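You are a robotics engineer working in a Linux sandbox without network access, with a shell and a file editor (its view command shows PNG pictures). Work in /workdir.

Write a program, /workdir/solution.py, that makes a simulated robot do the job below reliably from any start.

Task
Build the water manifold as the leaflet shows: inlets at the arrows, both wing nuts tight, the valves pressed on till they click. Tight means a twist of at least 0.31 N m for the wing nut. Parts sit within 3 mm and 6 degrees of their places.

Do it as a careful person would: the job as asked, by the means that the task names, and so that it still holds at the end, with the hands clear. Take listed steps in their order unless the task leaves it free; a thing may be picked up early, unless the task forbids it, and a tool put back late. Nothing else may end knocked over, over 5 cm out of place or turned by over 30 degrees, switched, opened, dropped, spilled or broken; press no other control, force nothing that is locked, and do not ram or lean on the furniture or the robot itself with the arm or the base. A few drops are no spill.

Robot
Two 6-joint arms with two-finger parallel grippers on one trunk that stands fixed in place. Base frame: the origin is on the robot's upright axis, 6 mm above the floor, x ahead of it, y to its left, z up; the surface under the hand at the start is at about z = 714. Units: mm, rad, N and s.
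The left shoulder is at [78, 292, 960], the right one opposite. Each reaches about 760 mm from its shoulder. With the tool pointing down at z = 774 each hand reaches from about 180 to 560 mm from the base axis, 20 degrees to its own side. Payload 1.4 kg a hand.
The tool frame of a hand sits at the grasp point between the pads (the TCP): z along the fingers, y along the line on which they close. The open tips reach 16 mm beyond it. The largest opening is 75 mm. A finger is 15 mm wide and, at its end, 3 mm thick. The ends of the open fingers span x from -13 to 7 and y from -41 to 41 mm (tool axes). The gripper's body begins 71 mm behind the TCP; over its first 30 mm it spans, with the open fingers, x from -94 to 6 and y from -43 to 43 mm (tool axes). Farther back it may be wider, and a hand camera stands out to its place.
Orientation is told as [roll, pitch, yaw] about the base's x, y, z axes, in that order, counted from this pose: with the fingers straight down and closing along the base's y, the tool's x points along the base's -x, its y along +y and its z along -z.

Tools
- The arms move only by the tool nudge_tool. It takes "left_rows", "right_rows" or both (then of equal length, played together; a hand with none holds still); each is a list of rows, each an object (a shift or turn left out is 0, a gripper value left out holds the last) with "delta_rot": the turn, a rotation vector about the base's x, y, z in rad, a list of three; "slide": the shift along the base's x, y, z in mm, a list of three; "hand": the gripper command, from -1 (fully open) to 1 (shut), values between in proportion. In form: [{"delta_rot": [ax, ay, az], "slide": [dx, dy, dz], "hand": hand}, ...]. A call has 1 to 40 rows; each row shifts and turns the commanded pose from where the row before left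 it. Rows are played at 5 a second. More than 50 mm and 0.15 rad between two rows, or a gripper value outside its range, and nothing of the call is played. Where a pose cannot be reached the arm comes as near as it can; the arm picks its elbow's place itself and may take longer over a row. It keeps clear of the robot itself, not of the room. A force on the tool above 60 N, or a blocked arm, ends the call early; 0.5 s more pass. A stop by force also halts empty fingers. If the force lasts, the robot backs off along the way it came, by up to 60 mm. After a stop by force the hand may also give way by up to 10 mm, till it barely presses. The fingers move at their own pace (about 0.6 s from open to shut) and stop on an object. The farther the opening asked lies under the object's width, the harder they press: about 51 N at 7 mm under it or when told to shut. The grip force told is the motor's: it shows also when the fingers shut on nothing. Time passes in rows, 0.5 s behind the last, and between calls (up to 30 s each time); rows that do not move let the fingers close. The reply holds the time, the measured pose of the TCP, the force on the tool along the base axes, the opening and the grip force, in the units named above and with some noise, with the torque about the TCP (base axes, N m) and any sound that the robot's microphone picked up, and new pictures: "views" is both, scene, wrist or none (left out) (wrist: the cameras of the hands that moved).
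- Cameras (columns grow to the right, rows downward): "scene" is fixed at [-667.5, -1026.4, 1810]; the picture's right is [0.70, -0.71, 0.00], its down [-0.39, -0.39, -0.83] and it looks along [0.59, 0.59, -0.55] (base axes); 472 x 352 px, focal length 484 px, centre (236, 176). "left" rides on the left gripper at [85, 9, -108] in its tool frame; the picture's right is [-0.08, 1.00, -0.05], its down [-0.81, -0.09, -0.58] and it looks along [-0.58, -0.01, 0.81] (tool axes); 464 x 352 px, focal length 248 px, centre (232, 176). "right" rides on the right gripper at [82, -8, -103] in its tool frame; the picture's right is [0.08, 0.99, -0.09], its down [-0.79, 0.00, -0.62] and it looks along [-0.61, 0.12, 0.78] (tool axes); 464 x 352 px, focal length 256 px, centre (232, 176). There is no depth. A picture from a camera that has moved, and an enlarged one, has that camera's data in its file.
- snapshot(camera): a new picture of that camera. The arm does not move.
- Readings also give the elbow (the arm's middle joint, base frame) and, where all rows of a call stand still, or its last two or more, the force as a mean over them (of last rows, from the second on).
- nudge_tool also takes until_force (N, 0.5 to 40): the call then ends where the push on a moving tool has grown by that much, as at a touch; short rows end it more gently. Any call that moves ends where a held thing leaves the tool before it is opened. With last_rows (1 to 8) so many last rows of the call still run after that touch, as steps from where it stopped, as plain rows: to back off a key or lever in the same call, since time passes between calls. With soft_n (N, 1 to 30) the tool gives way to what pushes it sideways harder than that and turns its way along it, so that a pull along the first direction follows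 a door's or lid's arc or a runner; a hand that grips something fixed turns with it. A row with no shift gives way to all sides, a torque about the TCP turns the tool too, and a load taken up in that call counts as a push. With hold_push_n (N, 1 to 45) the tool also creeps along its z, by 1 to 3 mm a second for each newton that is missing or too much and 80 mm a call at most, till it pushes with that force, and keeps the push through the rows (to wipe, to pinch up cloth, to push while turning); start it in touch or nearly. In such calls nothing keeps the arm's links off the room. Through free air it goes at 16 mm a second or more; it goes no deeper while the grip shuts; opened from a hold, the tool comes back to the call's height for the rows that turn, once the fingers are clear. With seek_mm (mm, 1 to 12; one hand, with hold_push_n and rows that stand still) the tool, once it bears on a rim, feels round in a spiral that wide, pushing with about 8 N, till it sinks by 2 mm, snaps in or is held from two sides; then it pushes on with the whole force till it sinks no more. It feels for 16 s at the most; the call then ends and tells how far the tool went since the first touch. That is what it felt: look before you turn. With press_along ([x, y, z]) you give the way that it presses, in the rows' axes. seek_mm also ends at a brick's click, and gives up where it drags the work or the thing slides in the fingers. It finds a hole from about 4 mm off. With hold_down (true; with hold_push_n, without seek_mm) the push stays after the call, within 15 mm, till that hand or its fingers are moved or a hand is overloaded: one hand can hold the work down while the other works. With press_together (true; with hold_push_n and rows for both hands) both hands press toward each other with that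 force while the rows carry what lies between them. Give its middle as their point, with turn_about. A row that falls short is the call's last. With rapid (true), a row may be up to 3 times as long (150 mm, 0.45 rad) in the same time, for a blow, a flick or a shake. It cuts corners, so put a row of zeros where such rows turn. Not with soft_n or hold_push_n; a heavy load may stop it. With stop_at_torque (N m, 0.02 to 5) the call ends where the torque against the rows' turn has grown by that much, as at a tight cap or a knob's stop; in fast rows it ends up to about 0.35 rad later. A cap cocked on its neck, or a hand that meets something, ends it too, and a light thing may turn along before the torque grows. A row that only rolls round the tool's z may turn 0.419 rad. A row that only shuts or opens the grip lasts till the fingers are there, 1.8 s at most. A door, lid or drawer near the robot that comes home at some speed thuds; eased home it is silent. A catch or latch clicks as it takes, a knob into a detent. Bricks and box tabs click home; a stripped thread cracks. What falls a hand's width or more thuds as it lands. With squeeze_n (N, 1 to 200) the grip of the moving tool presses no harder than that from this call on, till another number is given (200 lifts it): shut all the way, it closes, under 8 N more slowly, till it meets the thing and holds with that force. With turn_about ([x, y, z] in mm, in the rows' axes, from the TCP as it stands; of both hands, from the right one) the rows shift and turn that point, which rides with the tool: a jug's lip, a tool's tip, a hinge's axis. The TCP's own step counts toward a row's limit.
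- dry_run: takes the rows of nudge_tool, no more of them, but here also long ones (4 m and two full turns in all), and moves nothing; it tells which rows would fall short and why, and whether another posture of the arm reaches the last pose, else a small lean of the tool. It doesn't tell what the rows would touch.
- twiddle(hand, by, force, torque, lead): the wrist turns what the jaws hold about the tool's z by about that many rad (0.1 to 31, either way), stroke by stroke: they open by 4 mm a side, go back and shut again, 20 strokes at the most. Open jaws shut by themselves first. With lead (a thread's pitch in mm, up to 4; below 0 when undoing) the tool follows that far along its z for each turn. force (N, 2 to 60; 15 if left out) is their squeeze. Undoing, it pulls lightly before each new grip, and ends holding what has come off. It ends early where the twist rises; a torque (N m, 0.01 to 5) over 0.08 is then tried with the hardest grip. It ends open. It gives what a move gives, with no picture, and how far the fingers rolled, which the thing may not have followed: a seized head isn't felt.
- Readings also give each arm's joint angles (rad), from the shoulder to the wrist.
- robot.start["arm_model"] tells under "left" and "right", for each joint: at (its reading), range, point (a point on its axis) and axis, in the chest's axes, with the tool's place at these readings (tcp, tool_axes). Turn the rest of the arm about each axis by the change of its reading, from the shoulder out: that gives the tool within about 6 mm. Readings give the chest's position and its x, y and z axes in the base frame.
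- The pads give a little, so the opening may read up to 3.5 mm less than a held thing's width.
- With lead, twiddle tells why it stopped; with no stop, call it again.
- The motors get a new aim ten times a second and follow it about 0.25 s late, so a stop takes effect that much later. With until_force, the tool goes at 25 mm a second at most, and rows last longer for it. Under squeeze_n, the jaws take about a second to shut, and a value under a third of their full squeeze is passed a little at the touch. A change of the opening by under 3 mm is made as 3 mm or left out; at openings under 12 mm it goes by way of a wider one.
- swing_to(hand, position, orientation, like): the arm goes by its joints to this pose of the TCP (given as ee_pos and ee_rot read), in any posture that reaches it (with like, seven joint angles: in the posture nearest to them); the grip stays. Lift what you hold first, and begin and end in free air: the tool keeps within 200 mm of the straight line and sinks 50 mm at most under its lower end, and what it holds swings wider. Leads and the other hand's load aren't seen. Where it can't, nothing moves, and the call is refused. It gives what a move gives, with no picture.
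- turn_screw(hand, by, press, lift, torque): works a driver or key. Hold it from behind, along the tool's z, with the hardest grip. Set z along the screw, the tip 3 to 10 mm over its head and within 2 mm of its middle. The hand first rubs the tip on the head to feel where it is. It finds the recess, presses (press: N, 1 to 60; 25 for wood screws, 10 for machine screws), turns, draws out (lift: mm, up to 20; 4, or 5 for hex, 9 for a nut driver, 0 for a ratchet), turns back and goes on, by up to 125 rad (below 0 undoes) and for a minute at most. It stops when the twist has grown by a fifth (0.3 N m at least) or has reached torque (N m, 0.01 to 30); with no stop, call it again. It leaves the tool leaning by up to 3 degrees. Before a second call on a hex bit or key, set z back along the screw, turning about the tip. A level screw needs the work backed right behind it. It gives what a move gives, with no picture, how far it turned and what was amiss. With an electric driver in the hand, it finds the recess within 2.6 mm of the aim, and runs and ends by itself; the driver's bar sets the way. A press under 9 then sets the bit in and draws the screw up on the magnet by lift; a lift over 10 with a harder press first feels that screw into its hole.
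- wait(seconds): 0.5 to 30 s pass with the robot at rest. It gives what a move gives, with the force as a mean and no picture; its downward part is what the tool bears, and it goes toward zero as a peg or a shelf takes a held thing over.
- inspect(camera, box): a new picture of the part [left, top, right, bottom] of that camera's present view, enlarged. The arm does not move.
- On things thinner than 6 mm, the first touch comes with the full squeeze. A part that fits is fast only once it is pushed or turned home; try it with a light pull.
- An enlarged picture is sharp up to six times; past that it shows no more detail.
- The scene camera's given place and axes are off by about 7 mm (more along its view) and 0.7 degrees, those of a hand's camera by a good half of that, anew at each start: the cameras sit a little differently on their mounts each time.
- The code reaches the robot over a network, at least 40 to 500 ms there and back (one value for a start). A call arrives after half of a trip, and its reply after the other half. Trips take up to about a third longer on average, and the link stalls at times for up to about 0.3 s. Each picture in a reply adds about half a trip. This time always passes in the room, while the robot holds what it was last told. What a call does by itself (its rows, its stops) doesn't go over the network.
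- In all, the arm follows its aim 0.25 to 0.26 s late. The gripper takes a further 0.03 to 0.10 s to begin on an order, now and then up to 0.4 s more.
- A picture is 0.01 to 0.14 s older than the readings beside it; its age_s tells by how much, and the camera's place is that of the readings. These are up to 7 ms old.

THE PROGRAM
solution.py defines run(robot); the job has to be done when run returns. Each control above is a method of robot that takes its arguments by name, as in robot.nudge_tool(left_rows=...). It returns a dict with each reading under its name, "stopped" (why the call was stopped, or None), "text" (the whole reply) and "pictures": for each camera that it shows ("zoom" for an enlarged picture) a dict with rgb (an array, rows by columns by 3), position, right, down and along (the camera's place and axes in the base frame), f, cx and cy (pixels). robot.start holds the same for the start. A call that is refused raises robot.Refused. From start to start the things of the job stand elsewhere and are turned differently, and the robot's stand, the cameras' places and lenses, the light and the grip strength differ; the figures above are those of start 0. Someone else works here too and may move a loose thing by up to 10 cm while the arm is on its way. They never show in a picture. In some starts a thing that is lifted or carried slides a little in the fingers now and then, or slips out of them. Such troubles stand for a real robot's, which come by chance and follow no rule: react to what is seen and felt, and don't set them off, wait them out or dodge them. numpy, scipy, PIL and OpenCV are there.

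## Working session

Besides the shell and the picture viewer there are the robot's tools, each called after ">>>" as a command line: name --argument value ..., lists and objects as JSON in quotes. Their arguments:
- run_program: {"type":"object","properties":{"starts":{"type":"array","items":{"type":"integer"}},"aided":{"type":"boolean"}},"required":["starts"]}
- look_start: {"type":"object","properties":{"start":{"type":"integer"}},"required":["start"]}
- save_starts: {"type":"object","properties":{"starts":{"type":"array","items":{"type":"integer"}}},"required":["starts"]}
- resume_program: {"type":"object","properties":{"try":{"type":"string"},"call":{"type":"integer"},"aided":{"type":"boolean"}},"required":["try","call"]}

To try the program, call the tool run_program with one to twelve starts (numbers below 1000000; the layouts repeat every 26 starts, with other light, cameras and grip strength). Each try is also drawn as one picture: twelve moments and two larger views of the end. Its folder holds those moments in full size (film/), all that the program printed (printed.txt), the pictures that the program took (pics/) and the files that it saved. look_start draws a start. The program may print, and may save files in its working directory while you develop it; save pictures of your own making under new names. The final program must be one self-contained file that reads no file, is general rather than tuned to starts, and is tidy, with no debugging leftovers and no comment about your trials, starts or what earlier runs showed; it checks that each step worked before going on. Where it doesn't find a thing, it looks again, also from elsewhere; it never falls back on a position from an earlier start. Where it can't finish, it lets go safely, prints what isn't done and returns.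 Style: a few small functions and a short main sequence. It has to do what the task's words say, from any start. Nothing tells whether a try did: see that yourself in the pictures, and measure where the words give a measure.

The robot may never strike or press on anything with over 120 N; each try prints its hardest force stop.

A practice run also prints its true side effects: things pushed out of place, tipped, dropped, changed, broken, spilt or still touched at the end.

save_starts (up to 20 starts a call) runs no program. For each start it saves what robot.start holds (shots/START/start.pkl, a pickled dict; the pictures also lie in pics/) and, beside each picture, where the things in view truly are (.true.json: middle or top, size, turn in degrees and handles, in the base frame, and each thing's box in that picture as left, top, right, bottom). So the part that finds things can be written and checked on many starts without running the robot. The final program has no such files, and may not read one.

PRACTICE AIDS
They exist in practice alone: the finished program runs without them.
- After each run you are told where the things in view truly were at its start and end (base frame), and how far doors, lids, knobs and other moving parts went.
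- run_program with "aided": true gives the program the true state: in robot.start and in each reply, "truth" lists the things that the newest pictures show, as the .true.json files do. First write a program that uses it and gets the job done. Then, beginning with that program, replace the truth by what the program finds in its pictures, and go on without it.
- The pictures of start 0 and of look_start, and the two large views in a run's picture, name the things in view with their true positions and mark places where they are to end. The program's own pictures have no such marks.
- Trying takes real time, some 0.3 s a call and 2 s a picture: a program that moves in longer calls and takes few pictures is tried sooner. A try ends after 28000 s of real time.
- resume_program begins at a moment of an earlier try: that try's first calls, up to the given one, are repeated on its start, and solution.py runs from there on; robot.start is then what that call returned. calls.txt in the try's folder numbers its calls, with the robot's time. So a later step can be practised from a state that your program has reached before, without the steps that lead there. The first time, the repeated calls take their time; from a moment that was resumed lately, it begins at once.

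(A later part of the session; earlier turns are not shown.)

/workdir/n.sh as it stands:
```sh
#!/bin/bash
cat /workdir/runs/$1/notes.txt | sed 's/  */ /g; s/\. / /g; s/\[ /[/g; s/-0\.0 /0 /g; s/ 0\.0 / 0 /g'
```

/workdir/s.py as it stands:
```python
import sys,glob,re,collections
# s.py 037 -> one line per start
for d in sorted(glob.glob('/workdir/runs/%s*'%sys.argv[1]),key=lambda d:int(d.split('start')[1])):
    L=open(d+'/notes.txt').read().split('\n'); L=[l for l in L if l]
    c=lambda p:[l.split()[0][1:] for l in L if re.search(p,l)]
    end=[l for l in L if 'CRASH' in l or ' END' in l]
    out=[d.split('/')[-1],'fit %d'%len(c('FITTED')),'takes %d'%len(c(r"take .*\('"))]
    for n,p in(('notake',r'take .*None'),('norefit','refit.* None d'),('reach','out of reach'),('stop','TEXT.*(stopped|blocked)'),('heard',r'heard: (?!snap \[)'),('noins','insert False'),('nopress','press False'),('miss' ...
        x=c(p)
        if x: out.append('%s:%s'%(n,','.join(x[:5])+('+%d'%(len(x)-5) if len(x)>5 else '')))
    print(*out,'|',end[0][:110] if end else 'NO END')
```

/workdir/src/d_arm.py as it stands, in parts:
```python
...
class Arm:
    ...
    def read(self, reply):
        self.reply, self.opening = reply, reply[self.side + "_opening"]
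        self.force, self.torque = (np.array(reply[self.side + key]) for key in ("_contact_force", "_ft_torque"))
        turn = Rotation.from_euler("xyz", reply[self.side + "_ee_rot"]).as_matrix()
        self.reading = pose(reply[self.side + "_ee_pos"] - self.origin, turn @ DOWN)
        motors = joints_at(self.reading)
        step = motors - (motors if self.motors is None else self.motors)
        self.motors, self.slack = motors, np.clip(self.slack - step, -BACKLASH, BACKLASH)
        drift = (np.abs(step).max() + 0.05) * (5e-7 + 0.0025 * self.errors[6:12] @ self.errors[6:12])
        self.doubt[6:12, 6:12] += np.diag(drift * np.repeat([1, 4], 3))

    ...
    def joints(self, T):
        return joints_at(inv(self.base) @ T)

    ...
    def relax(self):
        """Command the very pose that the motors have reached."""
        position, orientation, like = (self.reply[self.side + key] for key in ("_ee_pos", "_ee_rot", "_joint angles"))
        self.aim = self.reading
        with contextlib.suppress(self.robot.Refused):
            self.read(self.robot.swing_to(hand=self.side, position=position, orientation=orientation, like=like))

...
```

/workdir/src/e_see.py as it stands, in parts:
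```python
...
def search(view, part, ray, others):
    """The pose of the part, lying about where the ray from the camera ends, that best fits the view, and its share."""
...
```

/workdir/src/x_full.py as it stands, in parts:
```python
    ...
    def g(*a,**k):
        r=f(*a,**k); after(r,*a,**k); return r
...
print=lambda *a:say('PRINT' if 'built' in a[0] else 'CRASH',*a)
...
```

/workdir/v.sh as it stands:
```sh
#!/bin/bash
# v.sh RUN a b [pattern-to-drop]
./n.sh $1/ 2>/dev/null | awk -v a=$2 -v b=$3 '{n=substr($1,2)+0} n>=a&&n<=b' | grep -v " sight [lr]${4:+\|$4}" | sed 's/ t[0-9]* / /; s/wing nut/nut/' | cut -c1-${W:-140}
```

>>> run_program --starts '[15,17,18,19,22,25,1,3,5,7,9,11]'

```text
start 15: the program ran to its end; ended at 625 s after 266 calls; force stops 0; side effects: none; picture: runs/041_start15/film.png
truly, at the start (base frame, mm): red manifold bar middle [483.0, 174.0, 758.0], turned -178.0 degrees; blue manifold bar middle [498.0, -236.0, 758.0], turned -178.0 degrees; clamp strap middle [524.0, 257.0, 744.0], turned 85.0 degrees; clamp strap middle [549.0, -304.0, 747.0], turned 89.0 degrees; wing nut middle [474.0, 344.0, 727.0], turned -7.0 degrees; wing nut middle [414.0, -331.0, 742.0], turned -161.0 degrees; red valve middle [537.0, 356.0, 730.0], turned -134.0 degrees; red valve middle [625.0, 354.0, 729.0], turned -101.0 degrees; blue valve middle [533.0, -352.0, 761.0], turned -88.0 degrees; blue valve middle [612.0, -375.0, 747.0], turned -145.0 degrees; work light middle [243.0, -712.0, 888.0], turned -42.0 degrees
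truly, at the end (base frame, mm): red manifold bar middle [450.0, 182.0, 749.0], turned -176.0 degrees; blue manifold bar middle [498.0, -236.0, 758.0], turned -178.0 degrees; clamp strap middle [524.0, 258.0, 744.0], turned 85.0 degrees; clamp strap middle [549.0, -303.0, 747.0], turned 89.0 degrees; wing nut middle [474.0, 344.0, 727.0], turned -7.0 degrees; wing nut middle [414.0, -330.0, 742.0], turned -161.0 degrees; red valve middle [536.0, 357.0, 730.0], turned -134.0 degrees; red valve middle [625.0, 354.0, 729.0], turned -101.0 degrees; blue valve middle [533.0, -351.0, 761.0], turned -88.0 degrees; blue valve middle [613.0, -376.0, 746.0], turned -142.0 degrees; work light middle [243.0, -712.0, 888.0], turned -42.0 degrees

start 17: the program ran to its end; ended at 1713 s after 878 calls; force stops 0; side effects: none; picture: runs/041_start17/film.png
truly, at the start (base frame, mm): red manifold bar middle [525.0, -258.0, 761.0], turned 175.0 degrees; blue manifold bar middle [545.0, 151.0, 761.0], turned 173.0 degrees; clamp strap middle [606.0, 198.0, 751.0], turned 80.0 degrees; clamp strap middle [568.0, -311.0, 751.0], turned -98.0 degrees; wing nut middle [468.0, -324.0, 745.0], turned -80.0 degrees; red valve middle [538.0, 261.0, 750.0], turned -150.0 degrees; red valve middle [654.0, 237.0, 748.0], turned 10.0 degrees; blue valve middle [515.0, -381.0, 765.0], turned -111.0 degrees; blue valve middle [614.0, -384.0, 765.0], turned -95.0 degrees; work light middle [210.0, -697.0, 891.0], turned -49.0 degrees
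truly, at the end (base frame, mm): red manifold bar middle [595.0, -54.0, 784.0], turned -97.0 degrees; blue manifold bar middle [511.0, -43.0, 784.0], turned -97.0 degrees; clamp strap middle [562.0, 38.0, 792.0], turned 83.0 degrees; clamp strap middle [540.0, -151.0, 791.0], turned -97.0 degrees; wing nut middle [563.0, 37.0, 812.0], turned -20.0 degrees; wing nut middle [541.0, -151.0, 806.0], turned -178.0 degrees; red valve middle [553.0, 259.0, 750.0], turned -157.0 degrees; red valve middle [669.0, 232.0, 748.0], turned 7.0 degrees; blue valve middle [514.0, -383.0, 765.0], turned -113.0 degrees; blue valve middle [614.0, -388.0, 765.0], turned -97.0 degrees; work light battery middle [106.0, -789.0, 1038.0], turned -49.0 degrees; work light middle [210.0, -697.0, 891.0], turned -49.0 degrees
truly, parts that move: work light switch turns from -25 (shut) to 25 (open) degrees: 25 at the start, 25 to 25 on the way, 25 at the end

start 18: the program ran to its end; ended at 2897 s after 1356 calls; force stops 0; side effects: none; picture: runs/041_start18/film.png
truly, at the start (base frame, mm): red manifold bar middle [457.0, -234.0, 760.0], turned -180.0 degrees; blue manifold bar middle [455.0, 176.0, 760.0], turned -180.0 degrees; clamp strap middle [499.0, 233.0, 749.0], turned -90.0 degrees; clamp strap middle [499.0, -312.0, 746.0], turned -73.0 degrees; wing nut middle [374.0, 339.0, 732.0], turned -43.0 degrees; wing nut middle [397.0, -304.0, 744.0], turned -46.0 degrees; red valve middle [481.0, 356.0, 737.0], turned 15.0 degrees; red valve middle [558.0, 361.0, 731.0], turned 75.0 degrees; blue valve middle [463.0, -362.0, 763.0], turned -74.0 degrees; blue valve middle [575.0, -395.0, 743.0], turned -60.0 degrees; manifold backboard middle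 [456.0, -29.0, 771.0], turned -90.0 degrees; manifold job board middle [456.0, -29.0, 734.0], turned -90.0 degrees
truly, at the end (base frame, mm): red manifold bar middle [498.0, -22.0, 783.0], turned -90.0 degrees; blue manifold bar middle [414.0, -22.0, 783.0], turned -90.0 degrees; clamp strap middle [457.0, 66.0, 790.0], turned -90.0 degrees; clamp strap middle [457.0, -124.0, 790.0], turned -90.0 degrees; wing nut middle [456.0, 66.0, 804.0], turned -45.0 degrees; wing nut middle [457.0, -124.0, 804.0], turned 78.0 degrees; red valve middle [493.0, 15.0, 820.0], turned -89.0 degrees; red valve middle [494.0, -75.0, 820.0], turned -90.0 degrees; blue valve middle [410.0, -75.0, 820.0], turned -91.0 degrees; blue valve middle [409.0, 16.0, 820.0], turned -105.0 degrees; work light middle [187.0, -703.0, 890.0], turned -44.0 degrees

start 19: the program ran to its end; ended at 1979 s after 979 calls; force stops 0; side effects: none; picture: runs/041_start19/film.png
truly, at the start (base frame, mm): red manifold bar middle [454.0, 276.0, 768.0], turned -178.0 degrees; blue manifold bar middle [467.0, -133.0, 768.0], turned -178.0 degrees; clamp strap middle [500.0, 349.0, 758.0], turned 100.0 degrees; clamp strap middle [514.0, -189.0, 758.0], turned -88.0 degrees; wing nut middle [382.0, 461.0, 737.0], turned -119.0 degrees; wing nut middle [360.0, -199.0, 752.0], turned 145.0 degrees; red valve middle [402.0, 372.0, 755.0], turned -135.0 degrees; red valve middle [467.0, 495.0, 740.0], turned 29.0 degrees; blue valve middle [472.0, -245.0, 772.0], turned -97.0 degrees; blue valve middle [589.0, -301.0, 748.0], turned -49.0 degrees; work light middle [209.0, -608.0, 898.0], turned -42.0 degrees
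truly, at the end (base frame, mm): red manifold bar middle [502.0, 80.0, 791.0], turned -88.0 degrees; blue manifold bar middle [418.0, 78.0, 791.0], turned -88.0 degrees; clamp strap middle [457.0, 166.0, 798.0], turned 92.0 degrees; clamp strap middle [463.0, -24.0, 798.0], turned -88.0 degrees; wing nut middle [457.0, 166.0, 813.0], turned 71.0 degrees; wing nut middle [464.0, -24.0, 813.0], turned 10.0 degrees; red valve middle [496.0, 117.0, 829.0], turned -88.0 degrees; red valve middle [499.0, 27.0, 829.0], turned -89.0 degrees; blue valve middle [412.0, 115.0, 829.0], turned -89.0 degrees; work light middle [209.0, -608.0, 898.0], turned -42.0 degrees

start 22: the program ran to its end; ended at 2008 s after 1063 calls; force stops 0; side effects: none; picture: runs/041_start22/film.png
truly, at the start (base frame, mm): red manifold bar middle [414.0, -195.0, 766.0], turned 4.0 degrees; blue manifold bar middle [387.0, 214.0, 766.0], turned -176.0 degrees; clamp strap middle [406.0, 266.0, 753.0], turned 90.0 degrees; clamp strap middle [441.0, -265.0, 753.0], turned 85.0 degrees; wing nut middle [281.0, 315.0, 749.0], turned 84.0 degrees; wing nut middle [327.0, -261.0, 749.0], turned 48.0 degrees; red valve middle [448.0, 369.0, 752.0], turned 33.0 degrees; red valve middle [490.0, 430.0, 737.0], turned 118.0 degrees; blue valve middle [452.0, -310.0, 769.0], turned -86.0 degrees; blue valve middle [536.0, -356.0, 741.0], turned -76.0 degrees; manifold backboard middle [401.0, 9.0, 777.0], turned -86.0 degrees; manifold job board middle [401.0, 9.0, 740.0], turned -86.0 degrees; work light middle [172.0, -679.0, 896.0], turned -40.0 degrees; manifold leaflet middle [652.0, 26.0, 860.0], turned -86.0 degrees
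truly, at the end (base frame, mm): red manifold bar middle [443.0, 21.0, 788.0], turned -86.0 degrees; blue manifold bar middle [358.0, 16.0, 788.0], turned -86.0 degrees; clamp strap middle [395.0, 105.0, 796.0], turned 93.0 degrees; clamp strap middle [407.0, -85.0, 796.0], turned 93.0 degrees; wing nut middle [395.0, 105.0, 810.0], turned -121.0 degrees; wing nut middle [407.0, -85.0, 810.0], turned -118.0 degrees; red valve middle [435.0, 58.0, 826.0], turned -87.0 degrees; red valve middle [441.0, -32.0, 826.0], turned -85.0 degrees; blue valve middle [357.0, -37.0, 826.0], turned -85.0 degrees; blue valve middle [351.0, 53.0, 826.0], turned -87.0 degrees; work light middle [172.0, -679.0, 896.0], turned -40.0 degrees

start 25: the program ran to its end; ended at 2021 s after 1007 calls; force stops 0; side effects: none; picture: runs/041_start25/film.png
truly, at the start (base frame, mm): red manifold bar middle [451.0, 242.0, 767.0], turned -178.0 degrees; blue manifold bar middle [468.0, -167.0, 767.0], turned -178.0 degrees; clamp strap middle [491.0, 314.0, 754.0], turned -109.0 degrees; clamp strap middle [514.0, -217.0, 757.0], turned 84.0 degrees; wing nut middle [374.0, 310.0, 751.0], turned -175.0 degrees; wing nut middle [375.0, -251.0, 751.0], turned -34.0 degrees; red valve middle [426.0, 431.0, 739.0], turned -167.0 degrees; red valve middle [507.0, 423.0, 739.0], turned 107.0 degrees; blue valve middle [490.0, -273.0, 771.0], turned -79.0 degrees; blue valve middle [549.0, -275.0, 771.0], turned -107.0 degrees; work light middle [213.0, -644.0, 898.0], turned -42.0 degrees; manifold backboard middle [460.0, 37.0, 779.0], turned -88.0 degrees; manifold job board middle [460.0, 37.0, 741.0], turned -88.0 degrees; work light battery middle [123.0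, -750.0, 1044.0], turned -42.0 degrees
truly, at the end (base frame, mm): red manifold bar middle [501.0, 48.0, 790.0], turned -88.0 degrees; blue manifold bar middle [417.0, 45.0, 790.0], turned -88.0 degrees; clamp strap middle [457.0, 132.0, 798.0], turned -88.0 degrees; clamp strap middle [463.0, -58.0, 798.0], turned 92.0 degrees; wing nut middle [456.0, 132.0, 812.0], turned -29.0 degrees; wing nut middle [464.0, -58.0, 812.0], turned 36.0 degrees; red valve middle [495.0, 84.0, 828.0], turned -88.0 degrees; red valve middle [499.0, -6.0, 828.0], turned -88.0 degrees; blue valve middle [415.0, -9.0, 828.0], turned -89.0 degrees; blue valve middle [411.0, 81.0, 828.0], turned -86.0 degrees; work light battery middle [123.0, -750.0, 1044.0], turned -42.0 degrees; work light middle [213.0, -644.0, 898.0], turned -42.0 degrees
truly, parts that move: work light switch turns from -25 (shut) to 25 (open) degrees: 25 at the start, 25 to 25 on the way, 25 at the end

start 1: the program ran to its end; ended at 1732 s after 833 calls; force stops 0; side effects: none; picture: runs/041_start1/film.png
truly, at the start (base frame, mm): red manifold bar middle [489.0, 123.0, 750.0], turned -177.0 degrees; blue manifold bar middle [512.0, -286.0, 750.0], turned -177.0 degrees; clamp strap middle [530.0, 195.0, 740.0], turned 81.0 degrees; clamp strap middle [560.0, -341.0, 740.0], turned -95.0 degrees; wing nut middle [422.0, 320.0, 719.0], turned 93.0 degrees; wing nut middle [393.0, -363.0, 734.0], turned -30.0 degrees; red valve middle [504.0, 277.0, 736.0], turned 57.0 degrees; red valve middle [561.0, 306.0, 725.0], turned 124.0 degrees; blue valve middle [552.0, -384.0, 754.0], turned -70.0 degrees; blue valve middle [610.0, -380.0, 754.0], turned -99.0 degrees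; work light middle [266.0, -767.0, 881.0], turned -41.0 degrees
truly, at the end (base frame, mm): red manifold bar middle [543.0, -70.0, 773.0], turned -87.0 degrees; blue manifold bar middle [459.0, -75.0, 773.0], turned -87.0 degrees; clamp strap middle [497.0, 13.0, 781.0], turned 93.0 degrees; clamp strap middle [506.0, -176.0, 780.0], turned -87.0 degrees; wing nut middle [481.0, -21.0, 749.0], turned -87.0 degrees; wing nut middle [507.0, -176.0, 795.0], turned 0.0 degrees; red valve middle [504.0, 277.0, 736.0], turned 56.0 degrees; red valve middle [561.0, 306.0, 724.0], turned 121.0 degrees; blue valve middle [552.0, -384.0, 754.0], turned -69.0 degrees; blue valve middle [610.0, -380.0, 754.0], turned -99.0 degrees

start 3: the program ran to its end; ended at 2011 s after 1014 calls; force stops 0; side effects: none; picture: runs/041_start3/film.png
truly, at the start (base frame, mm): red manifold bar middle [511.0, 264.0, 760.0], turned -174.0 degrees; blue manifold bar middle [555.0, -144.0, 760.0], turned -174.0 degrees; clamp strap middle [531.0, 322.0, 749.0], turned 98.0 degrees; clamp strap middle [601.0, -193.0, 749.0], turned 90.0 degrees; wing nut middle [416.0, 373.0, 743.0], turned 152.0 degrees; wing nut middle [529.0, -248.0, 743.0], turned -143.0 degrees; red valve middle [538.0, 442.0, 731.0], turned -85.0 degrees; red valve middle [586.0, 451.0, 738.0], turned 110.0 degrees; blue valve middle [603.0, -230.0, 763.0], turned -80.0 degrees; blue valve middle [746.0, -266.0, 731.0], turned 160.0 degrees; work light middle [334.0, -637.0, 890.0], turned -38.0 degrees
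truly, at the end (base frame, mm): red manifold bar middle [574.0, 72.0, 783.0], turned -84.0 degrees; blue manifold bar middle [490.0, 65.0, 783.0], turned -84.0 degrees; clamp strap middle [523.0, 156.0, 790.0], turned 96.0 degrees; clamp strap middle [543.0, -34.0, 790.0], turned 96.0 degrees; wing nut middle [523.0, 155.0, 804.0], turned 157.0 degrees; wing nut middle [543.0, -34.0, 804.0], turned -178.0 degrees; red valve middle [538.0, 442.0, 731.0], turned -85.0 degrees; red valve middle [585.0, 454.0, 737.0], turned 120.0 degrees; blue valve middle [602.0, -230.0, 763.0], turned -80.0 degrees; blue valve middle [746.0, -266.0, 731.0], turned 160.0 degrees; work light middle [334.0, -637.0, 890.0], turned -38.0 degrees

start 5: the program ran to its end; ended at 410 s after 197 calls; force stops 0; side effects: none; picture: runs/041_start5/film.png
truly, at the start (base frame, mm): red manifold bar middle [520.0, 107.0, 765.0], turned 179.0 degrees; blue manifold bar middle [511.0, -303.0, 765.0], turned 179.0 degrees; clamp strap middle [567.0, 155.0, 755.0], turned 81.0 degrees; clamp strap middle [555.0, -361.0, 755.0], turned -77.0 degrees; wing nut middle [454.0, 213.0, 749.0], turned 8.0 degrees; wing nut middle [425.0, -355.0, 749.0], turned 127.0 degrees; red valve middle [495.0, 299.0, 737.0], turned 175.0 degrees; red valve middle [584.0, 226.0, 752.0], turned 178.0 degrees; blue valve middle [549.0, -398.0, 769.0], turned -77.0 degrees; blue valve middle [674.0, -406.0, 737.0], turned -20.0 degrees; work light middle [229.0, -764.0, 895.0], turned -45.0 degrees
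truly, at the end (base frame, mm): red manifold bar middle [198.0, -79.0, 61.0], turned -124.0 degrees; blue manifold bar middle [511.0, -303.0, 765.0], turned 179.0 degrees; clamp strap middle [567.0, 155.0, 755.0], turned 81.0 degrees; clamp strap middle [555.0, -361.0, 755.0], turned -77.0 degrees; wing nut middle [451.0, 213.0, 749.0], turned 8.0 degrees; wing nut middle [426.0, -357.0, 749.0], turned 126.0 degrees; red valve middle [495.0, 299.0, 737.0], turned 175.0 degrees; red valve middle [584.0, 226.0, 752.0], turned 178.0 degrees; blue valve middle [549.0, -398.0, 769.0], turned -77.0 degrees; blue valve middle [674.0, -406.0, 737.0], turned -20.0 degrees

start 7: the program ran to its end; ended at 809 s after 417 calls; force stops 0; side effects: none; picture: runs/041_start7/film.png
truly, at the start (base frame, mm): red manifold bar middle [528.0, 140.0, 756.0], turned -175.0 degrees; blue manifold bar middle [564.0, -269.0, 756.0], turned -175.0 degrees; clamp strap middle [565.0, 220.0, 745.0], turned 129.0 degrees; clamp strap middle [618.0, -311.0, 745.0], turned 96.0 degrees; wing nut middle [425.0, 261.0, 740.0], turned -111.0 degrees; wing nut middle [484.0, -331.0, 740.0], turned -171.0 degrees; red valve middle [476.0, 332.0, 727.0], turned 168.0 degrees; red valve middle [545.0, 354.0, 727.0], turned -69.0 degrees; blue valve middle [585.0, -402.0, 759.0], turned -70.0 degrees; blue valve middle [684.0, -436.0, 727.0], turned -81.0 degrees; manifold backboard middle [546.0, -64.0, 767.0], turned -85.0 degrees; manifold job board middle [546.0, -64.0, 730.0], turned -85.0 degrees; work light middle [333.0, -757.0, 886.0], turned -39.0 degrees
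truly, at the end (base frame, mm): red manifold bar middle [586.0, -52.0, 779.0], turned -85.0 degrees; blue manifold bar middle [503.0, -60.0, 779.0], turned -85.0 degrees; clamp strap middle [537.0, 30.0, 786.0], turned 95.0 degrees; clamp strap middle [553.0, -159.0, 786.0], turned 95.0 degrees; wing nut middle [424.0, 259.0, 739.0], turned -111.0 degrees; wing nut middle [554.0, -159.0, 804.0], turned 92.0 degrees; red valve middle [476.0, 332.0, 727.0], turned 168.0 degrees; red valve middle [545.0, 354.0, 727.0], turned -69.0 degrees; blue valve middle [585.0, -402.0, 759.0], turned -70.0 degrees; blue valve middle [684.0, -436.0, 727.0], turned -81.0 degrees; work light switch middle [320.0, -774.0, 1064.0], turned to 25.0 degrees (shut -25.0, open 25.0)
truly, parts that move: work light switch turns from -25 (shut) to 25 (open) degrees: 25 at the start, 25 to 25 on the way, 25 at the end

start 9: the program ran to its end; ended at 2336 s after 1109 calls; force stops 0; side effects: none; picture: runs/041_start9/film.png
truly, at the start (base frame, mm): red manifold bar middle [526.0, -217.0, 750.0], turned -178.0 degrees; blue manifold bar middle [512.0, 192.0, 750.0], turned -178.0 degrees; clamp strap middle [533.0, 255.0, 739.0], turned 102.0 degrees; clamp strap middle [573.0, -273.0, 739.0], turned -88.0 degrees; wing nut middle [424.0, 332.0, 734.0], turned -91.0 degrees; wing nut middle [496.0, -351.0, 736.0], turned -147.0 degrees; red valve middle [535.0, 387.0, 721.0], turned -50.0 degrees; red valve middle [596.0, 371.0, 721.0], turned -117.0 degrees; blue valve middle [560.0, -333.0, 753.0], turned -88.0 degrees; blue valve middle [668.0, -328.0, 733.0], turned 36.0 degrees; work light middle [269.0, -693.0, 880.0], turned -42.0 degrees
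truly, at the end (base frame, mm): red manifold bar middle [561.0, -4.0, 772.0], turned -88.0 degrees; blue manifold bar middle [477.0, -7.0, 772.0], turned -88.0 degrees; clamp strap middle [517.0, 82.0, 780.0], turned 92.0 degrees; clamp strap middle [523.0, -108.0, 780.0], turned -88.0 degrees; wing nut middle [516.0, 82.0, 794.0], turned -64.0 degrees; wing nut middle [523.0, -108.0, 794.0], turned 79.0 degrees; red valve middle [558.0, -57.0, 810.0], turned -88.0 degrees; red valve middle [555.0, 33.0, 810.0], turned -88.0 degrees; blue valve middle [474.0, -60.0, 810.0], turned -88.0 degrees; blue valve middle [471.0, 30.0, 810.0], turned -88.0 degrees; work light middle [269.0, -693.0, 880.0], turned -42.0 degrees

start 11: the program ran to its end; ended at 1380 s after 793 calls; force stops 0; side effects: mf nut1 on the floor; picture: runs/041_start11/film.png
truly, at the start (base frame, mm): red manifold bar middle [408.0, 257.0, 764.0], turned -179.0 degrees; blue manifold bar middle [413.0, -153.0, 764.0], turned -179.0 degrees; clamp strap middle [430.0, 306.0, 754.0], turned 86.0 degrees; clamp strap middle [459.0, -209.0, 754.0], turned 90.0 degrees; wing nut middle [367.0, 424.0, 733.0], turned -151.0 degrees; wing nut middle [324.0, -229.0, 748.0], turned -165.0 degrees; red valve middle [411.0, 361.0, 751.0], turned -45.0 degrees; red valve middle [526.0, 433.0, 739.0], turned 115.0 degrees; blue valve middle [393.0, -256.0, 751.0], turned -169.0 degrees; blue valve middle [536.0, -283.0, 750.0], turned 80.0 degrees; manifold backboard middle [410.0, 52.0, 776.0], turned -89.0 degrees; manifold job board middle [410.0, 52.0, 738.0], turned -89.0 degrees
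truly, at the end (base frame, mm): red manifold bar middle [452.0, 59.0, 787.0], turned -90.0 degrees; blue manifold bar middle [369.0, 60.0, 787.0], turned -89.0 degrees; clamp strap middle [409.0, 147.0, 795.0], turned 91.0 degrees; clamp strap middle [412.0, -43.0, 795.0], turned 90.0 degrees; wing nut middle [-97.0, 948.0, 12.0], turned 46.0 degrees; wing nut middle [411.0, -43.0, 809.0], turned 158.0 degrees; red valve middle [411.0, 361.0, 751.0], turned -45.0 degrees; red valve middle [527.0, 433.0, 739.0], turned 116.0 degrees; blue valve middle [393.0, -256.0, 751.0], turned -168.0 degrees; blue valve middle [537.0, -283.0, 750.0], turned 80.0 degrees; work light battery middle [52.0, -726.0, 1041.0], turned -43.0 degrees; work light middle [146.0, -623.0, 895.0], turned -43.0 degrees
```

```bash
cd /workdir && python3 s.py 041 | cut -c1-260
```

```text
041_start1 fit 5 takes 9 notake:206 norefit:460,541,638 | #832 t1719 CRASH Stopped: a wing nut was not found. Not fitted: wing nut, red valve, red valve, blue valve, bl
041_start3 fit 5 takes 11 norefit:851,905,917,986 reach:1013 stop:347,845 noins:279 slip:347,845 | #1013 t2003 CRASH Stopped: a wing nut lies out of reach. Not fitted: wing nut, red valve, red valve, blue valv
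041_start5 fit 0 takes 2 stop:97 heard:97 slip:97 | #196 t404 CRASH Stopped: a red bar was not found. Not fitted: red bar, blue bar, strap, strap, wing nut, wing 
041_start7 fit 4 takes 7 notake:58 norefit:55,79,265 | #415 t802 CRASH Stopped: a wing nut jams above its strap. Not fitted: wing nut, wing nut, red valve, red valve
041_start9 fit 10 takes 17 miss:610,748 | #1109 t2335 END
041_start11 fit 5 takes 8 notake:499,533 norefit:179,524,529 | #792 t1370 CRASH Stopped: a wing nut was not found. Not fitted: wing nut, red valve, red valve, blue valve, bl
041_start15 fit 0 takes 1 stop:69 slip:69 | #265 t618 CRASH Stopped: a red bar could not be fitted. Not fitted: red bar, blue bar, strap, strap, wing nut,
041_start17 fit 5 takes 10 norefit:786 miss:360,680,692,704 | #877 t1704 CRASH Stopped: a wing nut was not found. Not fitted: wing nut, red valve, red valve, blue valve, bl
041_start18 fit 9 takes 22 norefit:514,564 reach:993,995,998,1000,1002+30 stop:554,1261 noins:1043 slip:554,1261 | #1355 t2891 CRASH Stopped: a blue valve was not found. Not fitted: blue valve
041_start19 fit 10 takes 16 norefit:200,201 stop:970 heard:970 miss:602,614 | #979 t1979 END
041_start22 fit 10 takes 20 stop:274,539,1022 slip:274,539,1022 | #1063 t2008 END
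041_start25 fit 10 takes 18 norefit:204 stop:236,747 slip:236,747 | #1007 t2020 END
```

```bash
cd /workdir && ./v.sh 041_start15 58 135 "sight failed\|found" | head -50
```

```text
#59 search red valve [175.8 376.7 -2.3 88.3 22.7 -110.0] 0.87 vis 1.00
#59 plan red bar [-8.1 204.8 0.4 -1.5 0.1 0.0] 6.13
#62 refit red bar [-8.0 206.1 0.8 -0.1 0 0.0] d [0.0 1.3 0.4 1.4 -0.1 -0.0] 0.85
#66 take red bar ('left', '[-3.0 0 19.8 -180.0 -5.0 180.0]', 30.0, 29.8, '[-14.3 206.9 47.6 179.7 -6.4 -180.0]')
#68 refit red bar [-11.4 206.6 26.3 0.6 1.0 0.3] d [0.1 0.5 -0.2 0.3 -0.2 0.3] 0.91
#68 dest [-159.9 18.6 -14.9 0 0.0 -90.0] 117 6.9
#69 TEXT stopped in row 10 (left hand): the held thing left the tool []
#76 search red bar [-25.8 192.4 20.6 -105.9 -0.2 1.7] 0.77 vis 0.89
#76 plan red bar [-25.8 192.4 22.4 -105.9 -0.2 1.7] inf
#76 PUSH red bar [-25.8 192.4 22.4 -105.9 -0.2 1.7] [66.8 237.5 26.7 -170.3 2.6 -134.8] [26.9 226.8 26.7 -170.3 2.6 -134.8]
#78 refit red bar [-27.0 192.4 23.4 -107.7 -0.2 1.5] d [-1.2 0 1.0 -1.8 -0.1 -0.2] 0.91
#90 search red bar [-27.3 190.9 21.0 -109.3 -0.8 -0.1] 0.83 vis 0.80
#90 plan red bar [-27.3 190.9 24.6 -109.3 -0.8 -0.1] inf
#90 PUSH red bar [-27.3 190.9 24.6 -109.3 -0.8 -0.1] [34.3 237.4 35.1 180.0 0 -90.0] [-1.5 216.8 35.1 180.0 0 -90.0]
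#92 refit red bar [-29.5 190.6 23.6 -106.5 -0.4 -0.3] d [-2.3 -0.3 -1.0 2.9 0.4 -0.2] 0.82
#102 search red bar [-34.2 189.1 21.3 -110.4 -0.6 -3.4] 0.81 vis 0.82
#102 plan red bar [-34.2 189.1 24.8 -110.4 -0.6 -3.4] inf
#102 PUSH red bar [-34.2 189.1 24.8 -110.4 -0.6 -3.4] [7.5 237.7 37.8 -174.6 19.3 -164.1] [-21.8 208.8 37.8 -174.6 19.3 -164.1]
#104 refit red bar [-35.5 188.9 24.6 -108.8 0.1 -3.7] d [-1.3 -0.2 -0.2 1.7 0.6 -0.2] 0.83
#114 search red bar [-38.6 188.5 22.5 -110.9 -0.5 -3.2] 0.81 vis 0.91
#114 plan red bar [-38.6 188.5 24.7 -110.9 -0.5 -3.2] inf
#114 PUSH red bar [-38.6 188.5 24.7 -110.9 -0.5 -3.2] [-7.0 233.0 44.9 180.0 0 180.0] [-31.6 201.7 44.9 180.0 0 180.0]
#116 refit red bar [-39.1 188.0 25.9 -110.3 0.2 -3.4] d [-0.5 -0.5 1.2 0.7 0.6 -0.2] 0.84
#128 search red bar [-38.8 188.4 22.2 -109.9 -0.4 -3.2] 0.80 vis 0.92
#128 plan red bar [-38.8 188.4 24.3 -109.9 -0.4 -3.2] inf
#128 PUSH red bar [-38.8 188.4 24.3 -109.9 -0.4 -3.2] [-0.7 162.1 21.6 -174.6 19.3 -164.1] [-16.2 198.8 21.6 -174.6 19.3 -164.1]
#130 refit red bar [-39.4 188.3 25.1 -110.2 -0.1 -3.2] d [-0.5 -0.1 0.8 -0.3 0.4 0.0] 0.66
```

```bash
cd /workdir && ./v.sh 041_start5 58 110 "sight failed\|found" | head -22; cat mo2.py mp.py; python3 mo2.py 041_start15:78,92 041_start5:96
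```

```text
#58 search strap [46.6 254.5 7.7 -0.7 0.4 172.0] 0.97 vis 1.00
#59 search nut [-68.2 320.6 2.6 89.2 -4.6 9.2] 0.75 vis 0.90
#59 plan red bar [-8.1 205.0 0.3 -0.8 0.1 -0.2] 5.30
#62 refit red bar [-1.2 206.2 3.6 -0.1 -0.3 0.2] d [6.9 1.2 3.3 0.7 -0.4 0.3] 0.85
#70 take red bar ('left', '[-4.3 0 19.0 180.0 5.0 -179.8]', 30.0, 29.8, '[-10.9 208.3 50.1 179.4 3.4 179.9]')
#72 refit red bar [-13.6 207.9 25.4 0.6 1.8 -0.2] d [-5.8 0.4 -3.4 0.2 0 0.1] 0.91
#72 dest [-159.9 107.9 -14.9 0 0.0 -90.0] 120 4.9
#75 refit red bar [-161.0 110.0 24.9 -0.8 0 -89.7] d [-0.3 0 0.1 -0.2 0.5 -0.0] 0.94
#75 dest [-159.9 107.9 -14.9 0 0.0 -90.0] 120 4.9
#77 lower [-0.9 -0.1 0.6 -0.1 0.3 -0.0] [-0.4 1.7 -2.4]
#83 refit red bar [-161.0 109.4 -14.6 0.2 -0.1 -90.2] d [-0.1 1.5 -0.2 0.1 -0.4 -0.2] 0.87
#83 plan red bar [-161.0 109.4 -14.9 0.2 -0.1 -90.2] 0.83
#87 refit red bar [-162.8 111.6 -12.9 -0.6 0.9 -90.3] d [-1.9 2.2 2.0 1.0 0.8 -0.1] 0.86
#94 take red bar ('right', '[0.8 0 22.6 -179.9 -14.9 -0.3]', 30.0, 29.8, '[-162.2 110.7 35.6 179.0 -14.7 -90.2]')
#96 refit red bar [-163.2 108.9 11.9 -1.8 -0.3 -89.7] d [-0.8 -0.8 0.1 -0.2 0.8 0.4] 0.84
#96 dest [42.0 0 22.8 0 0.0 90.0] -1 0.0
#97 TEXT heard: thud | stopped in row 15 (right hand): the held thing left the tool []
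import sys,glob,cv2,numpy as np
# mo2.py run:n,n ... -> overlays
ims=[cv2.imread(sorted(glob.glob('/workdir/runs/%s/o/%04d_*.jpg'%(a.split(':')[0],int(n))))[-1]) for a in sys.argv[1:] for n in a.split(':')[1].split(',')]
cols=3 if len(ims)<=9 else 4
if cols==4: ims=[cv2.resize(i,(348,264),interpolation=cv2.INTER_AREA) for i in ims]
h,w=ims[0].shape[:2]; M=np.zeros((-(-len(ims)//cols)*h,min(cols,len(ims))*w,3),np.uint8)
for k,i in enumerate(ims): M[k//cols*h:,k%cols*w:][:h,:w]=cv2.resize(i,(w,h))
cv2.imwrite('/workdir/pics/m.png',M)
import sys,glob,cv2,numpy as np,re
# mp.py run:n,n run:a-b ... -> raw pictures of those calls
ims=[]
for a in sys.argv[1:]:
    run,ns=a.split(':'); want=[k for x in ns.split(',') for k in range(int(x.split('-')[0]),int(x.split('-')[-1])+1)]
    d='/workdir/runs/'+run; calls=[int(m) for m in re.findall(r'^#(\d+) (?:snapshot|inspect)',open(d+'/calls.log').read(),re.M)]
    fs=sorted(glob.glob(d+'/pics/*.png'),key=lambda f:int(f.split('/')[-1].split('_')[0]))[-len(calls):]
    for n,f in zip(calls,fs):
        if n in want: im=cv2.imread(f); im=((im/255.)**.75*255).astype(np.uint8); cv2.putText(im,'%s %d'%(run[4:],n),(3,12),0,0.45,(0,255,255),1); ims.append(im)
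cols=3 if len(ims)<=6 else 4
if cols==4: ims=[cv2.resize(i,(348,264),interpolation=cv2.INTER_AREA) for i in ims]
h,w=ims[0].shape[:2]; M=np.zeros((-(-len(ims)//cols)*h,min(cols,len(ims))*w,3),np.uint8)
for k,i in enumerate(ims): M[k//cols*h:,k%cols*w:][:h,:w]=cv2.resize(i,(w,h))
cv2.imwrite('/workdir/pics/m.png',M)
```

View /workdir/pics/m.png

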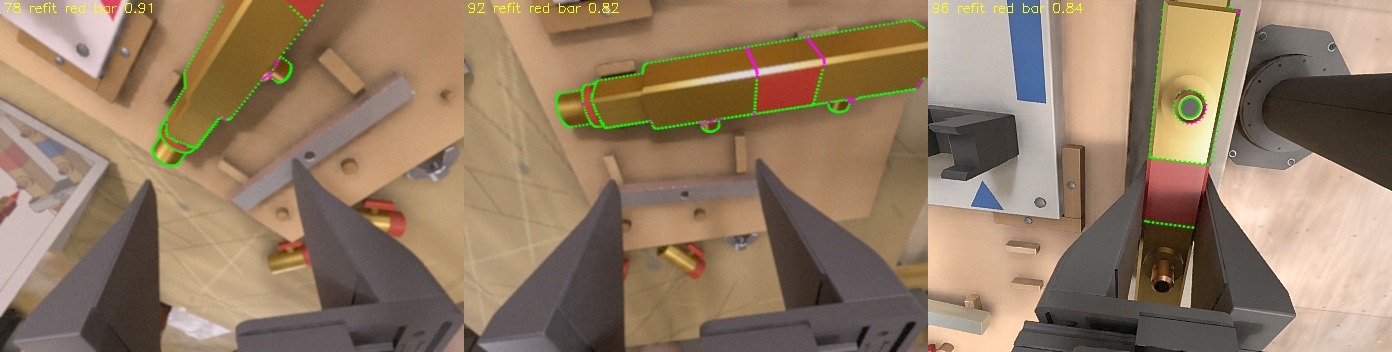

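```bash
cd /workdir && cat > dev/slips.py <<'E'
import glob,re,sys
for d in sorted(glob.glob('/workdir/runs/%s_*'%sys.argv[1])):
    B=re.split(r'^#(?=\d+ )',open(d+'/calls.log').read(),flags=re.M)[1:]
    sq={}
    for i,b in enumerate(B):
        m=re.match(r"\d+ nudge_tool \{'(\w+)_rows': (\d+)",b)
        if not m: continue
        s=m.group(1); q=re.search(r"squeeze_n': (\d+)",b.split('\n')[0]); g=lambda k,b=b:re.search(s+'_'+k+r': (.*)',b).group(1)
        if q: sq[s]=(q.group(1),i+1,g('opening'),g('gripper_force'))
        if 'left the tool' in b and (sq[s][0]=='200' or len(sys.argv)>2): print(d.split('/')[-1],i+1,s,'grip',sq[s],'row',re.search(r'in row (\d+)',b).group(1),'/',m.group(2),'after',g('opening'),g('gripper_force'),g('ee_pos'),'thud' in b)
E
python3 dev/slips.py '0[34][1-9]'
```

```text
037_start10 856 right grip ('200', 852, '23.1', '49.4') row 13 / 40 after 0.0 36.2 [376.8, -9.2, 862.2] False
037_start7 97 left grip ('200', 93, '29.7', '52.1') row 6 / 21 after 0.0 39.7 [425.8, 333.0, 814.1] False
037_start8 206 right grip ('200', 205, '15.2', '58.3') row 6 / 6 after 0.0 45.1 [461.1, -290.7, 805.7] False
037_start8 222 right grip ('200', 221, '15.0', '58.0') row 6 / 6 after 0.0 44.6 [461.2, -289.7, 814.7] False
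041_start15 69 left grip ('200', 65, '29.8', '57.5') row 10 / 23 after 0.0 44.4 [437.7, 66.8, 873.1] False
041_start18 1261 right grip ('200', 1257, '23.0', '53.2') row 27 / 40 after 0.0 38.5 [390.7, 8.0, 904.1] False
041_start22 1022 right grip ('200', 1021, '22.8', '56.5') row 5 / 9 after 0.0 43.3 [333.4, -317.8, 838.7] False
041_start25 747 left grip ('200', 746, '23.0', '56.2') row 5 / 9 after 0.0 41.5 [341.0, 340.0, 836.7] False
041_start3 845 right grip ('200', 838, '13.6', '51.6') row 6 / 6 after 0.0 40.0 [545.7, -36.2, 822.7] False
041_start5 97 right grip ('200', 93, '29.8', '54.5') row 15 / 40 after 0.0 36.3 [403.9, -2.0, 853.7] True
```

```bash
cd /workdir && ./v.sh 041_start22 1010 1040 "sight failed" | head -8; echo; ./v.sh 041_start25 738 760 "sight failed" | head -7; echo; ./v.sh 041_start18 1255 1300 "sight failed" | head -6; python3 mp.py 041_start22:1018,1026,1027 041_start25:743,751,752 041_start18:1260,1265,1266,1267,1268
```

```text
#1015 refit blue valve [-89.1 -320.9 0.4 0 0.2 -130.2] d [0.6 0.3 -0.1 -0.1 -0.5 -0.2] 0.98
#1015 plan blue valve [-89.1 -320.9 0.1 0 0.2 -130.2] 0.20
#1018 refit blue valve [-89.4 -321.0 0.9 -0.2 0.2 -130.0] d [-0.3 -0.1 0.8 0.1 0.1 0.2] 0.83
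#1022 TEXT stopped in row 5 (right hand): the held thing left the tool []
#1029 search blue valve [-87.5 -317.3 0.5 -0.2 -0.1 -127.5] 0.90 vis 1.00
#1029 plan blue valve [-87.5 -317.3 0.1 -0.2 -0.1 -127.5] 0.20
#1032 refit blue valve [-87.1 -317.7 1.1 -0.2 0.3 -127.9] d [0.4 -0.4 1.0 0.3 -0.3 -0.4] 0.83
#1036 take blue valve ('right', '[1.4 0 55.7 -180.0 0.1 0.1]', 23.8, 22.8, '[-87.7 -319.3 103.6 179.9 0.3 -127.9]')

#738 refit red valve [-106.4 306.0 0.8 -0.2 0.6 1.6] d [-0.8 -3.2 -0.7 0.6 0.2 1.4] 0.97
#738 plan red valve [-106.4 306.0 0.1 -0.2 0.6 1.6] 0.29
#738 plan red valve [40.5 377.3 -4.2 87.4 -37.1 100.0] 11.83
#741 refit red valve [-106.1 307.1 2.5 0.5 0.3 0.4] d [0.3 1.1 2.4 0.7 -0.2 -1.2] 1.00
#747 TEXT stopped in row 5 (left hand): the held thing left the tool []
#754 search red valve [-110.1 306.5 2.6 0.2 0.5 0.0] 1.00 vis 1.00
#754 plan red valve [-110.1 306.5 0.1 0.2 0.5 0.0] 0.29

#1258 take blue valve ('right', '[-1.7 1.7 56.7 -179.9 -0.2 134.8]', 23.8, 23.1, '[-41.1 43.2 120.1 178.2 0.1 -60.0]')
#1260 refit blue valve [-41.4 43.8 60.2 -0.4 0.9 -13.8] d [0.8 0.3 -0.2 -4.1 -1.7 -178.8] 0.73
#1260 dest [-42.0 45.0 58.5 0 0.0 180.0] -1 0.0
#1261 TEXT stopped in row 27 (right hand): the held thing left the tool []
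```

View /workdir/pics/m.png

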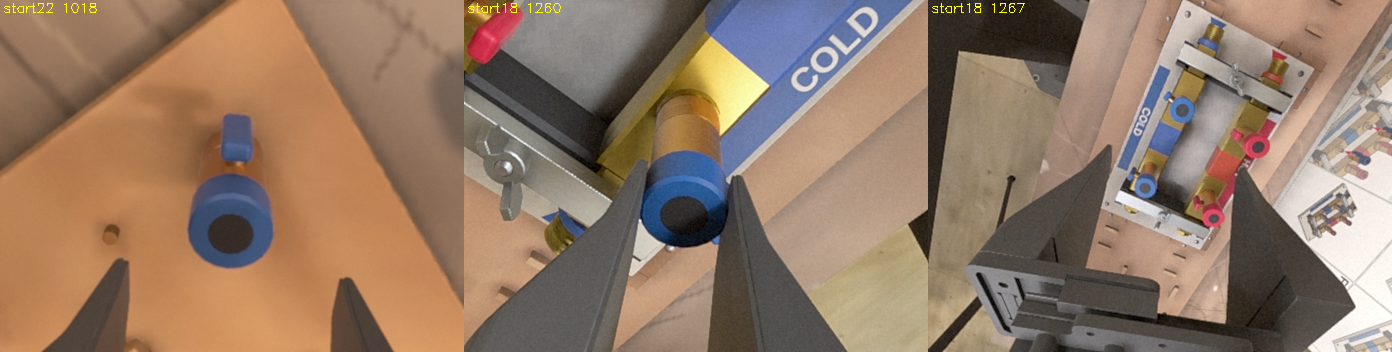

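```bash
cd /workdir && ./v.sh 041_start18 985 1258 "sight failed\|wiggle\|bear\|refit\|out of reach" | head -48; grep -m3 "out of reach" runs/041_start18/notes.txt | cut -c1-200
```

```text
#987 lower [-2.8 8.4 -3.1 1.9 1.8 1.2] [4.5 4.9 -0.6]
#1007 descend failed [-65.0 76.9 7.7 1.5 -1.2 -138.5]
#1018 lower [-95.5 79.6 8.2 -1.7 -2.9 -134.4] [0.2 0.1 -1.3]
#1036 descend failed [-101.8 89.8 -7.8 -2.4 0.9 -163.2]
#1043 lower [-120.9 90.8 -0.1 -3.6 -1.9 -160.1] [0.7 0.3 -1.6]
#1043 insert False [-120.9 89.3 -0.1 -3.6 -1.9 -160.1]
#1047 dest [-106.0 -257.4 0.1 0 0.0 100.0] 127 3.3
#1050 dest [-106.0 -257.4 0.1 0 0.0 100.0] 127 3.3
#1053 lower [0.1 -1.7 4.9 -0.5 -0.1 0.1] [-1.9 -0.8 3.9]
#1059 plan red valve [-105.0 -254.5 0.1 0.3 -0.2 100.6] 0.32
#1066 take red valve ('right', '[1.2 -1.2 54.6 -179.9 -20.1 134.9]', 23.8, 23.0, '[-104.9 -253.6 103.7 179.9 -20.6 -124.3]')
#1068 dest [42.0 -45.0 58.5 0 0.0 180.0] -1 0.0
#1071 dest [42.0 -45.0 58.5 0 0.0 180.0] -1 0.0
#1090 descend failed [-44.7 44.9 6.1 0.5 -2.8 -111.2]
#1099 lower [-106.5 69.7 1.2 -2.6 -6.9 -101.4] [-0.1 0.2 -0.9]
#1110 descend failed [0.3 -0.1 -3.3 -0.2 0.1 0.0]
#1115 lower [0.2 -0.8 0.7 0 -0.2 -0.0] [-0.4 1.1 3.5]
#1115 insert True [0.2 -0.8 0.7 0 -0.2 -0.0]
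#1118 TEXT heard: snap []
#1119 press True [41.6 -45.7 57.6 0 -0.1 -179.9]
#1125 FITTED red valve
#1125 plan blue valve [8.4 -331.9 0.1 0.1 -0.1 -165.1] 0.21
#1125 plan blue valve [108.2 -344.9 22.2 121.4 12.2 10.3] 9.16
#1136 descend failed [1.5 0 2.5 -0.1 -0.5 -0.0]
#1138 take blue valve ('right', '[-0.1 0 57.6 -179.8 0.4 -0.0]', 23.8, 22.9, '[7.9 -332.8 102.5 -179.9 -0.2 -164.0]')
#1140 dest [-42.0 -45.0 58.5 0 0.0 180.0] -2 0.0
#1143 dest [-42.0 -45.0 58.5 0 0.0 180.0] -2 0.0
#1155 lower [-0.3 -0.4 1.2 -0.1 -0.1 -0.0] [0.9 0.4 2.9]
#1155 insert True [-0.3 -0.4 1.2 -0.1 -0.1 -0.0]
#1160 TEXT heard: snap []
#1161 press True [-42.3 -46.9 52.7 0.6 -0.1 -180.0]
#1167 FITTED blue valve
#1167 plan blue valve [108.2 -344.9 22.2 121.4 12.2 10.3] 9.29
#1174 take blue valve ('right', '[-4.9 8.4 49.4 -1.3 79.9 -61.0]', 23.8, 23.0, '[106.2 -397.3 52.1 166.2 -15.7 88.2]')
#1176 dest [-89.2 -373.0 -4.4 87.9 17.0 -0.6] 167 7.5
#1179 dest [-89.2 -373.0 -4.4 87.9 17.0 -0.6] 167 7.5
#1181 lower [5.5 -0.7 4.2 0.1 -1.3 0.3] [-3.7 1.8 6.4]
#1187 plan blue valve [-83.7 -375.3 1.5 90.0 17.0 6.1] 4.61
#1198 descend failed [1.4 0.6 2.3 0.2 0 -0.1]
#1200 take blue valve ('right', '[-5.0 8.7 54.5 179.7 59.9 119.8]', 23.8, 22.9, '[-81.2 -428.9 51.8 164.0 -27.7 103.1]')
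#1202 dest [-107.2 -308.8 0.1 0 0.0 10.0] 399 3.3
#1205 dest [-107.2 -308.8 0.1 0 0.0 10.0] 399 3.3
#1207 lower [3.2 -1.1 2.2 -0.5 -1.0 0.2] [-2.5 1 7.4]
#1213 plan blue valve [-104.0 -310.8 0.1 -0.7 -0.2 9.3] 0.26
#1220 take blue valve ('right', '[-1.1 1.1 55.7 -179.7 0 134.7]', 23.8, 23.1, '[-107.5 -309.1 104.1 -179.8 -0.1 143.0]')
#1222 dest [-42.0 45.0 58.5 0 0.0 180.0] -1 0.0
#1225 dest [-42.0 45.0 58.5 0 0.0 180.0] -1 0.0
#1236 lower [-0.1 -0.3 1.5 0.1 -0.1 -0.1] [-1.4 -1.2 1.9]
#993 t2120 TEXT right hand out of reach: row 15 (row 15: joint 6 at its end (1 is at the shoulder); short by 0.0 mm and 0.052 rad) []
#995 t2122 TEXT right hand out of reach: row 1 (row 1: joint 6 at its end (1 is at the shoulder); short by 8.0 mm and 0.035 rad) []
#998 t2136 TEXT right hand out of reach: row 16 (row 16: joint 6 at its end (1 is at the shoulder); short by 3.0 mm and 0.035 rad) []
```

```bash
cd /workdir && cat > j.py <<'E'
import re,sys
# j.py RUN a-b : calls with joint angles
a,b=map(int,sys.argv[2].split('-'))
for blk in re.split(r'^#(?=\d+ )',open('/workdir/runs/%s/calls.log'%sys.argv[1]).read(),flags=re.M)[1:]:
    n=int(blk.split()[0]); h=blk.split('\n')[0]
    if a<=n<=b and 'snapshot' not in h and 'inspect' not in h:
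        s='left' if 'left' in h else 'right'; g=lambda k:(re.search(s+k+r': (.*)',blk) or [0,''])[1].replace(',','')
        print(n,h.split()[1][:5],re.sub(r"[{}':,]|left_|right_|rows",'',h.split(' ',2)[2])[:18] if 'nudge' in h else '',re.sub(r'(\.\d\d)\d',r'\1',g(' joints[^:]*')or g('_joint angles')),g('_contact_force'),g('_opening'))
E
./v.sh 041_start18 960 992 "sight failed" | head -14; python3 j.py 041_start18 975-1007
```

```text
#964 descend failed [2.0 -0.4 5.3 0.3 0.3 0.9]
#968 wiggle [46.7 -31.8 70.8 -2.9 -0.7 -176.6]
#970 wiggle [40.8 -27.4 60.2 -3.6 -2.2 -175.9]
#971 lower [4.7 11.6 0.5 2.4 -0.1 1.7] [4.5 3.5 -0.8]
#974 refit red valve [36.6 -40.3 84.9 -5.0 -4.1 -163.5] d [-3.7 3.0 0.6 4.3 3.8 15.0] 0.96
#981 descend failed [4.1 0.9 7.3 0.3 -0.4 0.9]
#983 wiggle [46.2 -31.2 81.3 -2.7 -0.8 -177.2]
#986 wiggle [37.7 -35.8 56.3 -1.4 -2.8 -176.7]
#987 lower [-2.8 8.4 -3.1 1.9 1.8 1.2] [4.5 4.9 -0.6]
#990 refit red valve [45.1 -39.6 97.3 3.8 2.2 0.6] d [-1.1 1.8 1.6 3.0 -6.5 179.1] 0.48
975 nudge  23 [0.34 -0.52] [-3.3 -2.9 -1.2] 22.8
976 nudge  5 [0.17 -0.52] [1.2 -0.2 -1.8] 22.8
977 nudge  7 [0.34 -0.52] [7.5 4.5 0.1] 22.8
978 nudge  5 [0.17 -0.52] [-0.2 -0.3 -2.5] 22.8
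979 nudge  9 [0.34 -0.52] [0.2 -0.2 0.2] 22.8
980 nudge  5 [0.17 -0.52] [4.6 2.2 -0.7] 22.8
981 nudge  10 [0.34 -0.52] [1.4 1.7 0.2] 22.8
982 nudge  8 [0.34 -0.52] [6.6 3.6 -0.7] 22.8
983 nudge  24 [0.17 -0.34] [-1.9 -2.3 -1.9] 22.8
984 nudge  12 [0.34 -0.52] [7.3 5.5 -0.9] 22.8
985 nudge  8 [0.34 -0.52] [6.6 5.5 1.1] 22.8
986 nudge  24 [0.34 -0.34] [6.6 5.4 -1.2] 22.8
987 nudge  13 [0.52 -0.52] [4.5 4.9 -0.6] 22.8
988 nudge  9 [0.17 -0.52] [-6.1 -5.8 -2.5] 22.8
991 nudge  40 [1.39 0.0] [6.0 3.9 -0.1] 22.8
992 nudge  40 [4.18 0.0] [4.1 3.7 -1.5] 22.8
993 nudge  40 [4.18 0.0] [4.8 5.0 -1.0] 22.8
994 swing  [0.76 0.71 0.0 1.29 0.99 1.84 -2.04] [-0.4 -0.3 -1.5] 22.8
995 nudge  40 [4.18 0.0] [2.2 2.1 -1.4] 22.8
996 swing  [0.76 0.71 0.0 1.29 0.99 1.84 -2.04] [-0.9 -0.2 -1.3] 22.8
997 nudge  40 [4.18 0.0] [4.5 4.8 -0.7] 22.8
998 nudge  40 [4.18 0.0] [4.1 4.7 -1.5] 22.8
999 swing  [0.87 0.67 0.0 1.40 0.91 1.88 -2.04] [-0.7 0.1 -1.4] 22.8
1000 nudge  40 [4.18 0.0] [2.0 3.2 -0.5] 22.8
1001 swing  [0.87 0.67 0.0 1.40 0.91 1.88 -2.04] [0.4 -0.4 -1.3] 22.8
1002 nudge  40 [4.18 0.0] [3.8 3.7 -1.5] 22.8
1003 swing  [0.87 0.67 0.0 1.41 0.90 1.88 -2.04] [0.1 -0.1 -0.6] 22.8
1004 nudge  40 [4.18 0.0] [2.2 3.8 -1.1] 22.8
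1005 swing  [0.87 0.67 0.0 1.41 0.90 1.88 -2.04] [0.3 -0.6 -0.8] 22.8
1006 nudge  40 [4.18 0.0] [3.1 5.4 -1.1] 22.8
1007 swing  [0.87 0.67 0.0 1.42 0.89 1.88 -2.04] [0.1 -0.5 -0.8] 22.8
```

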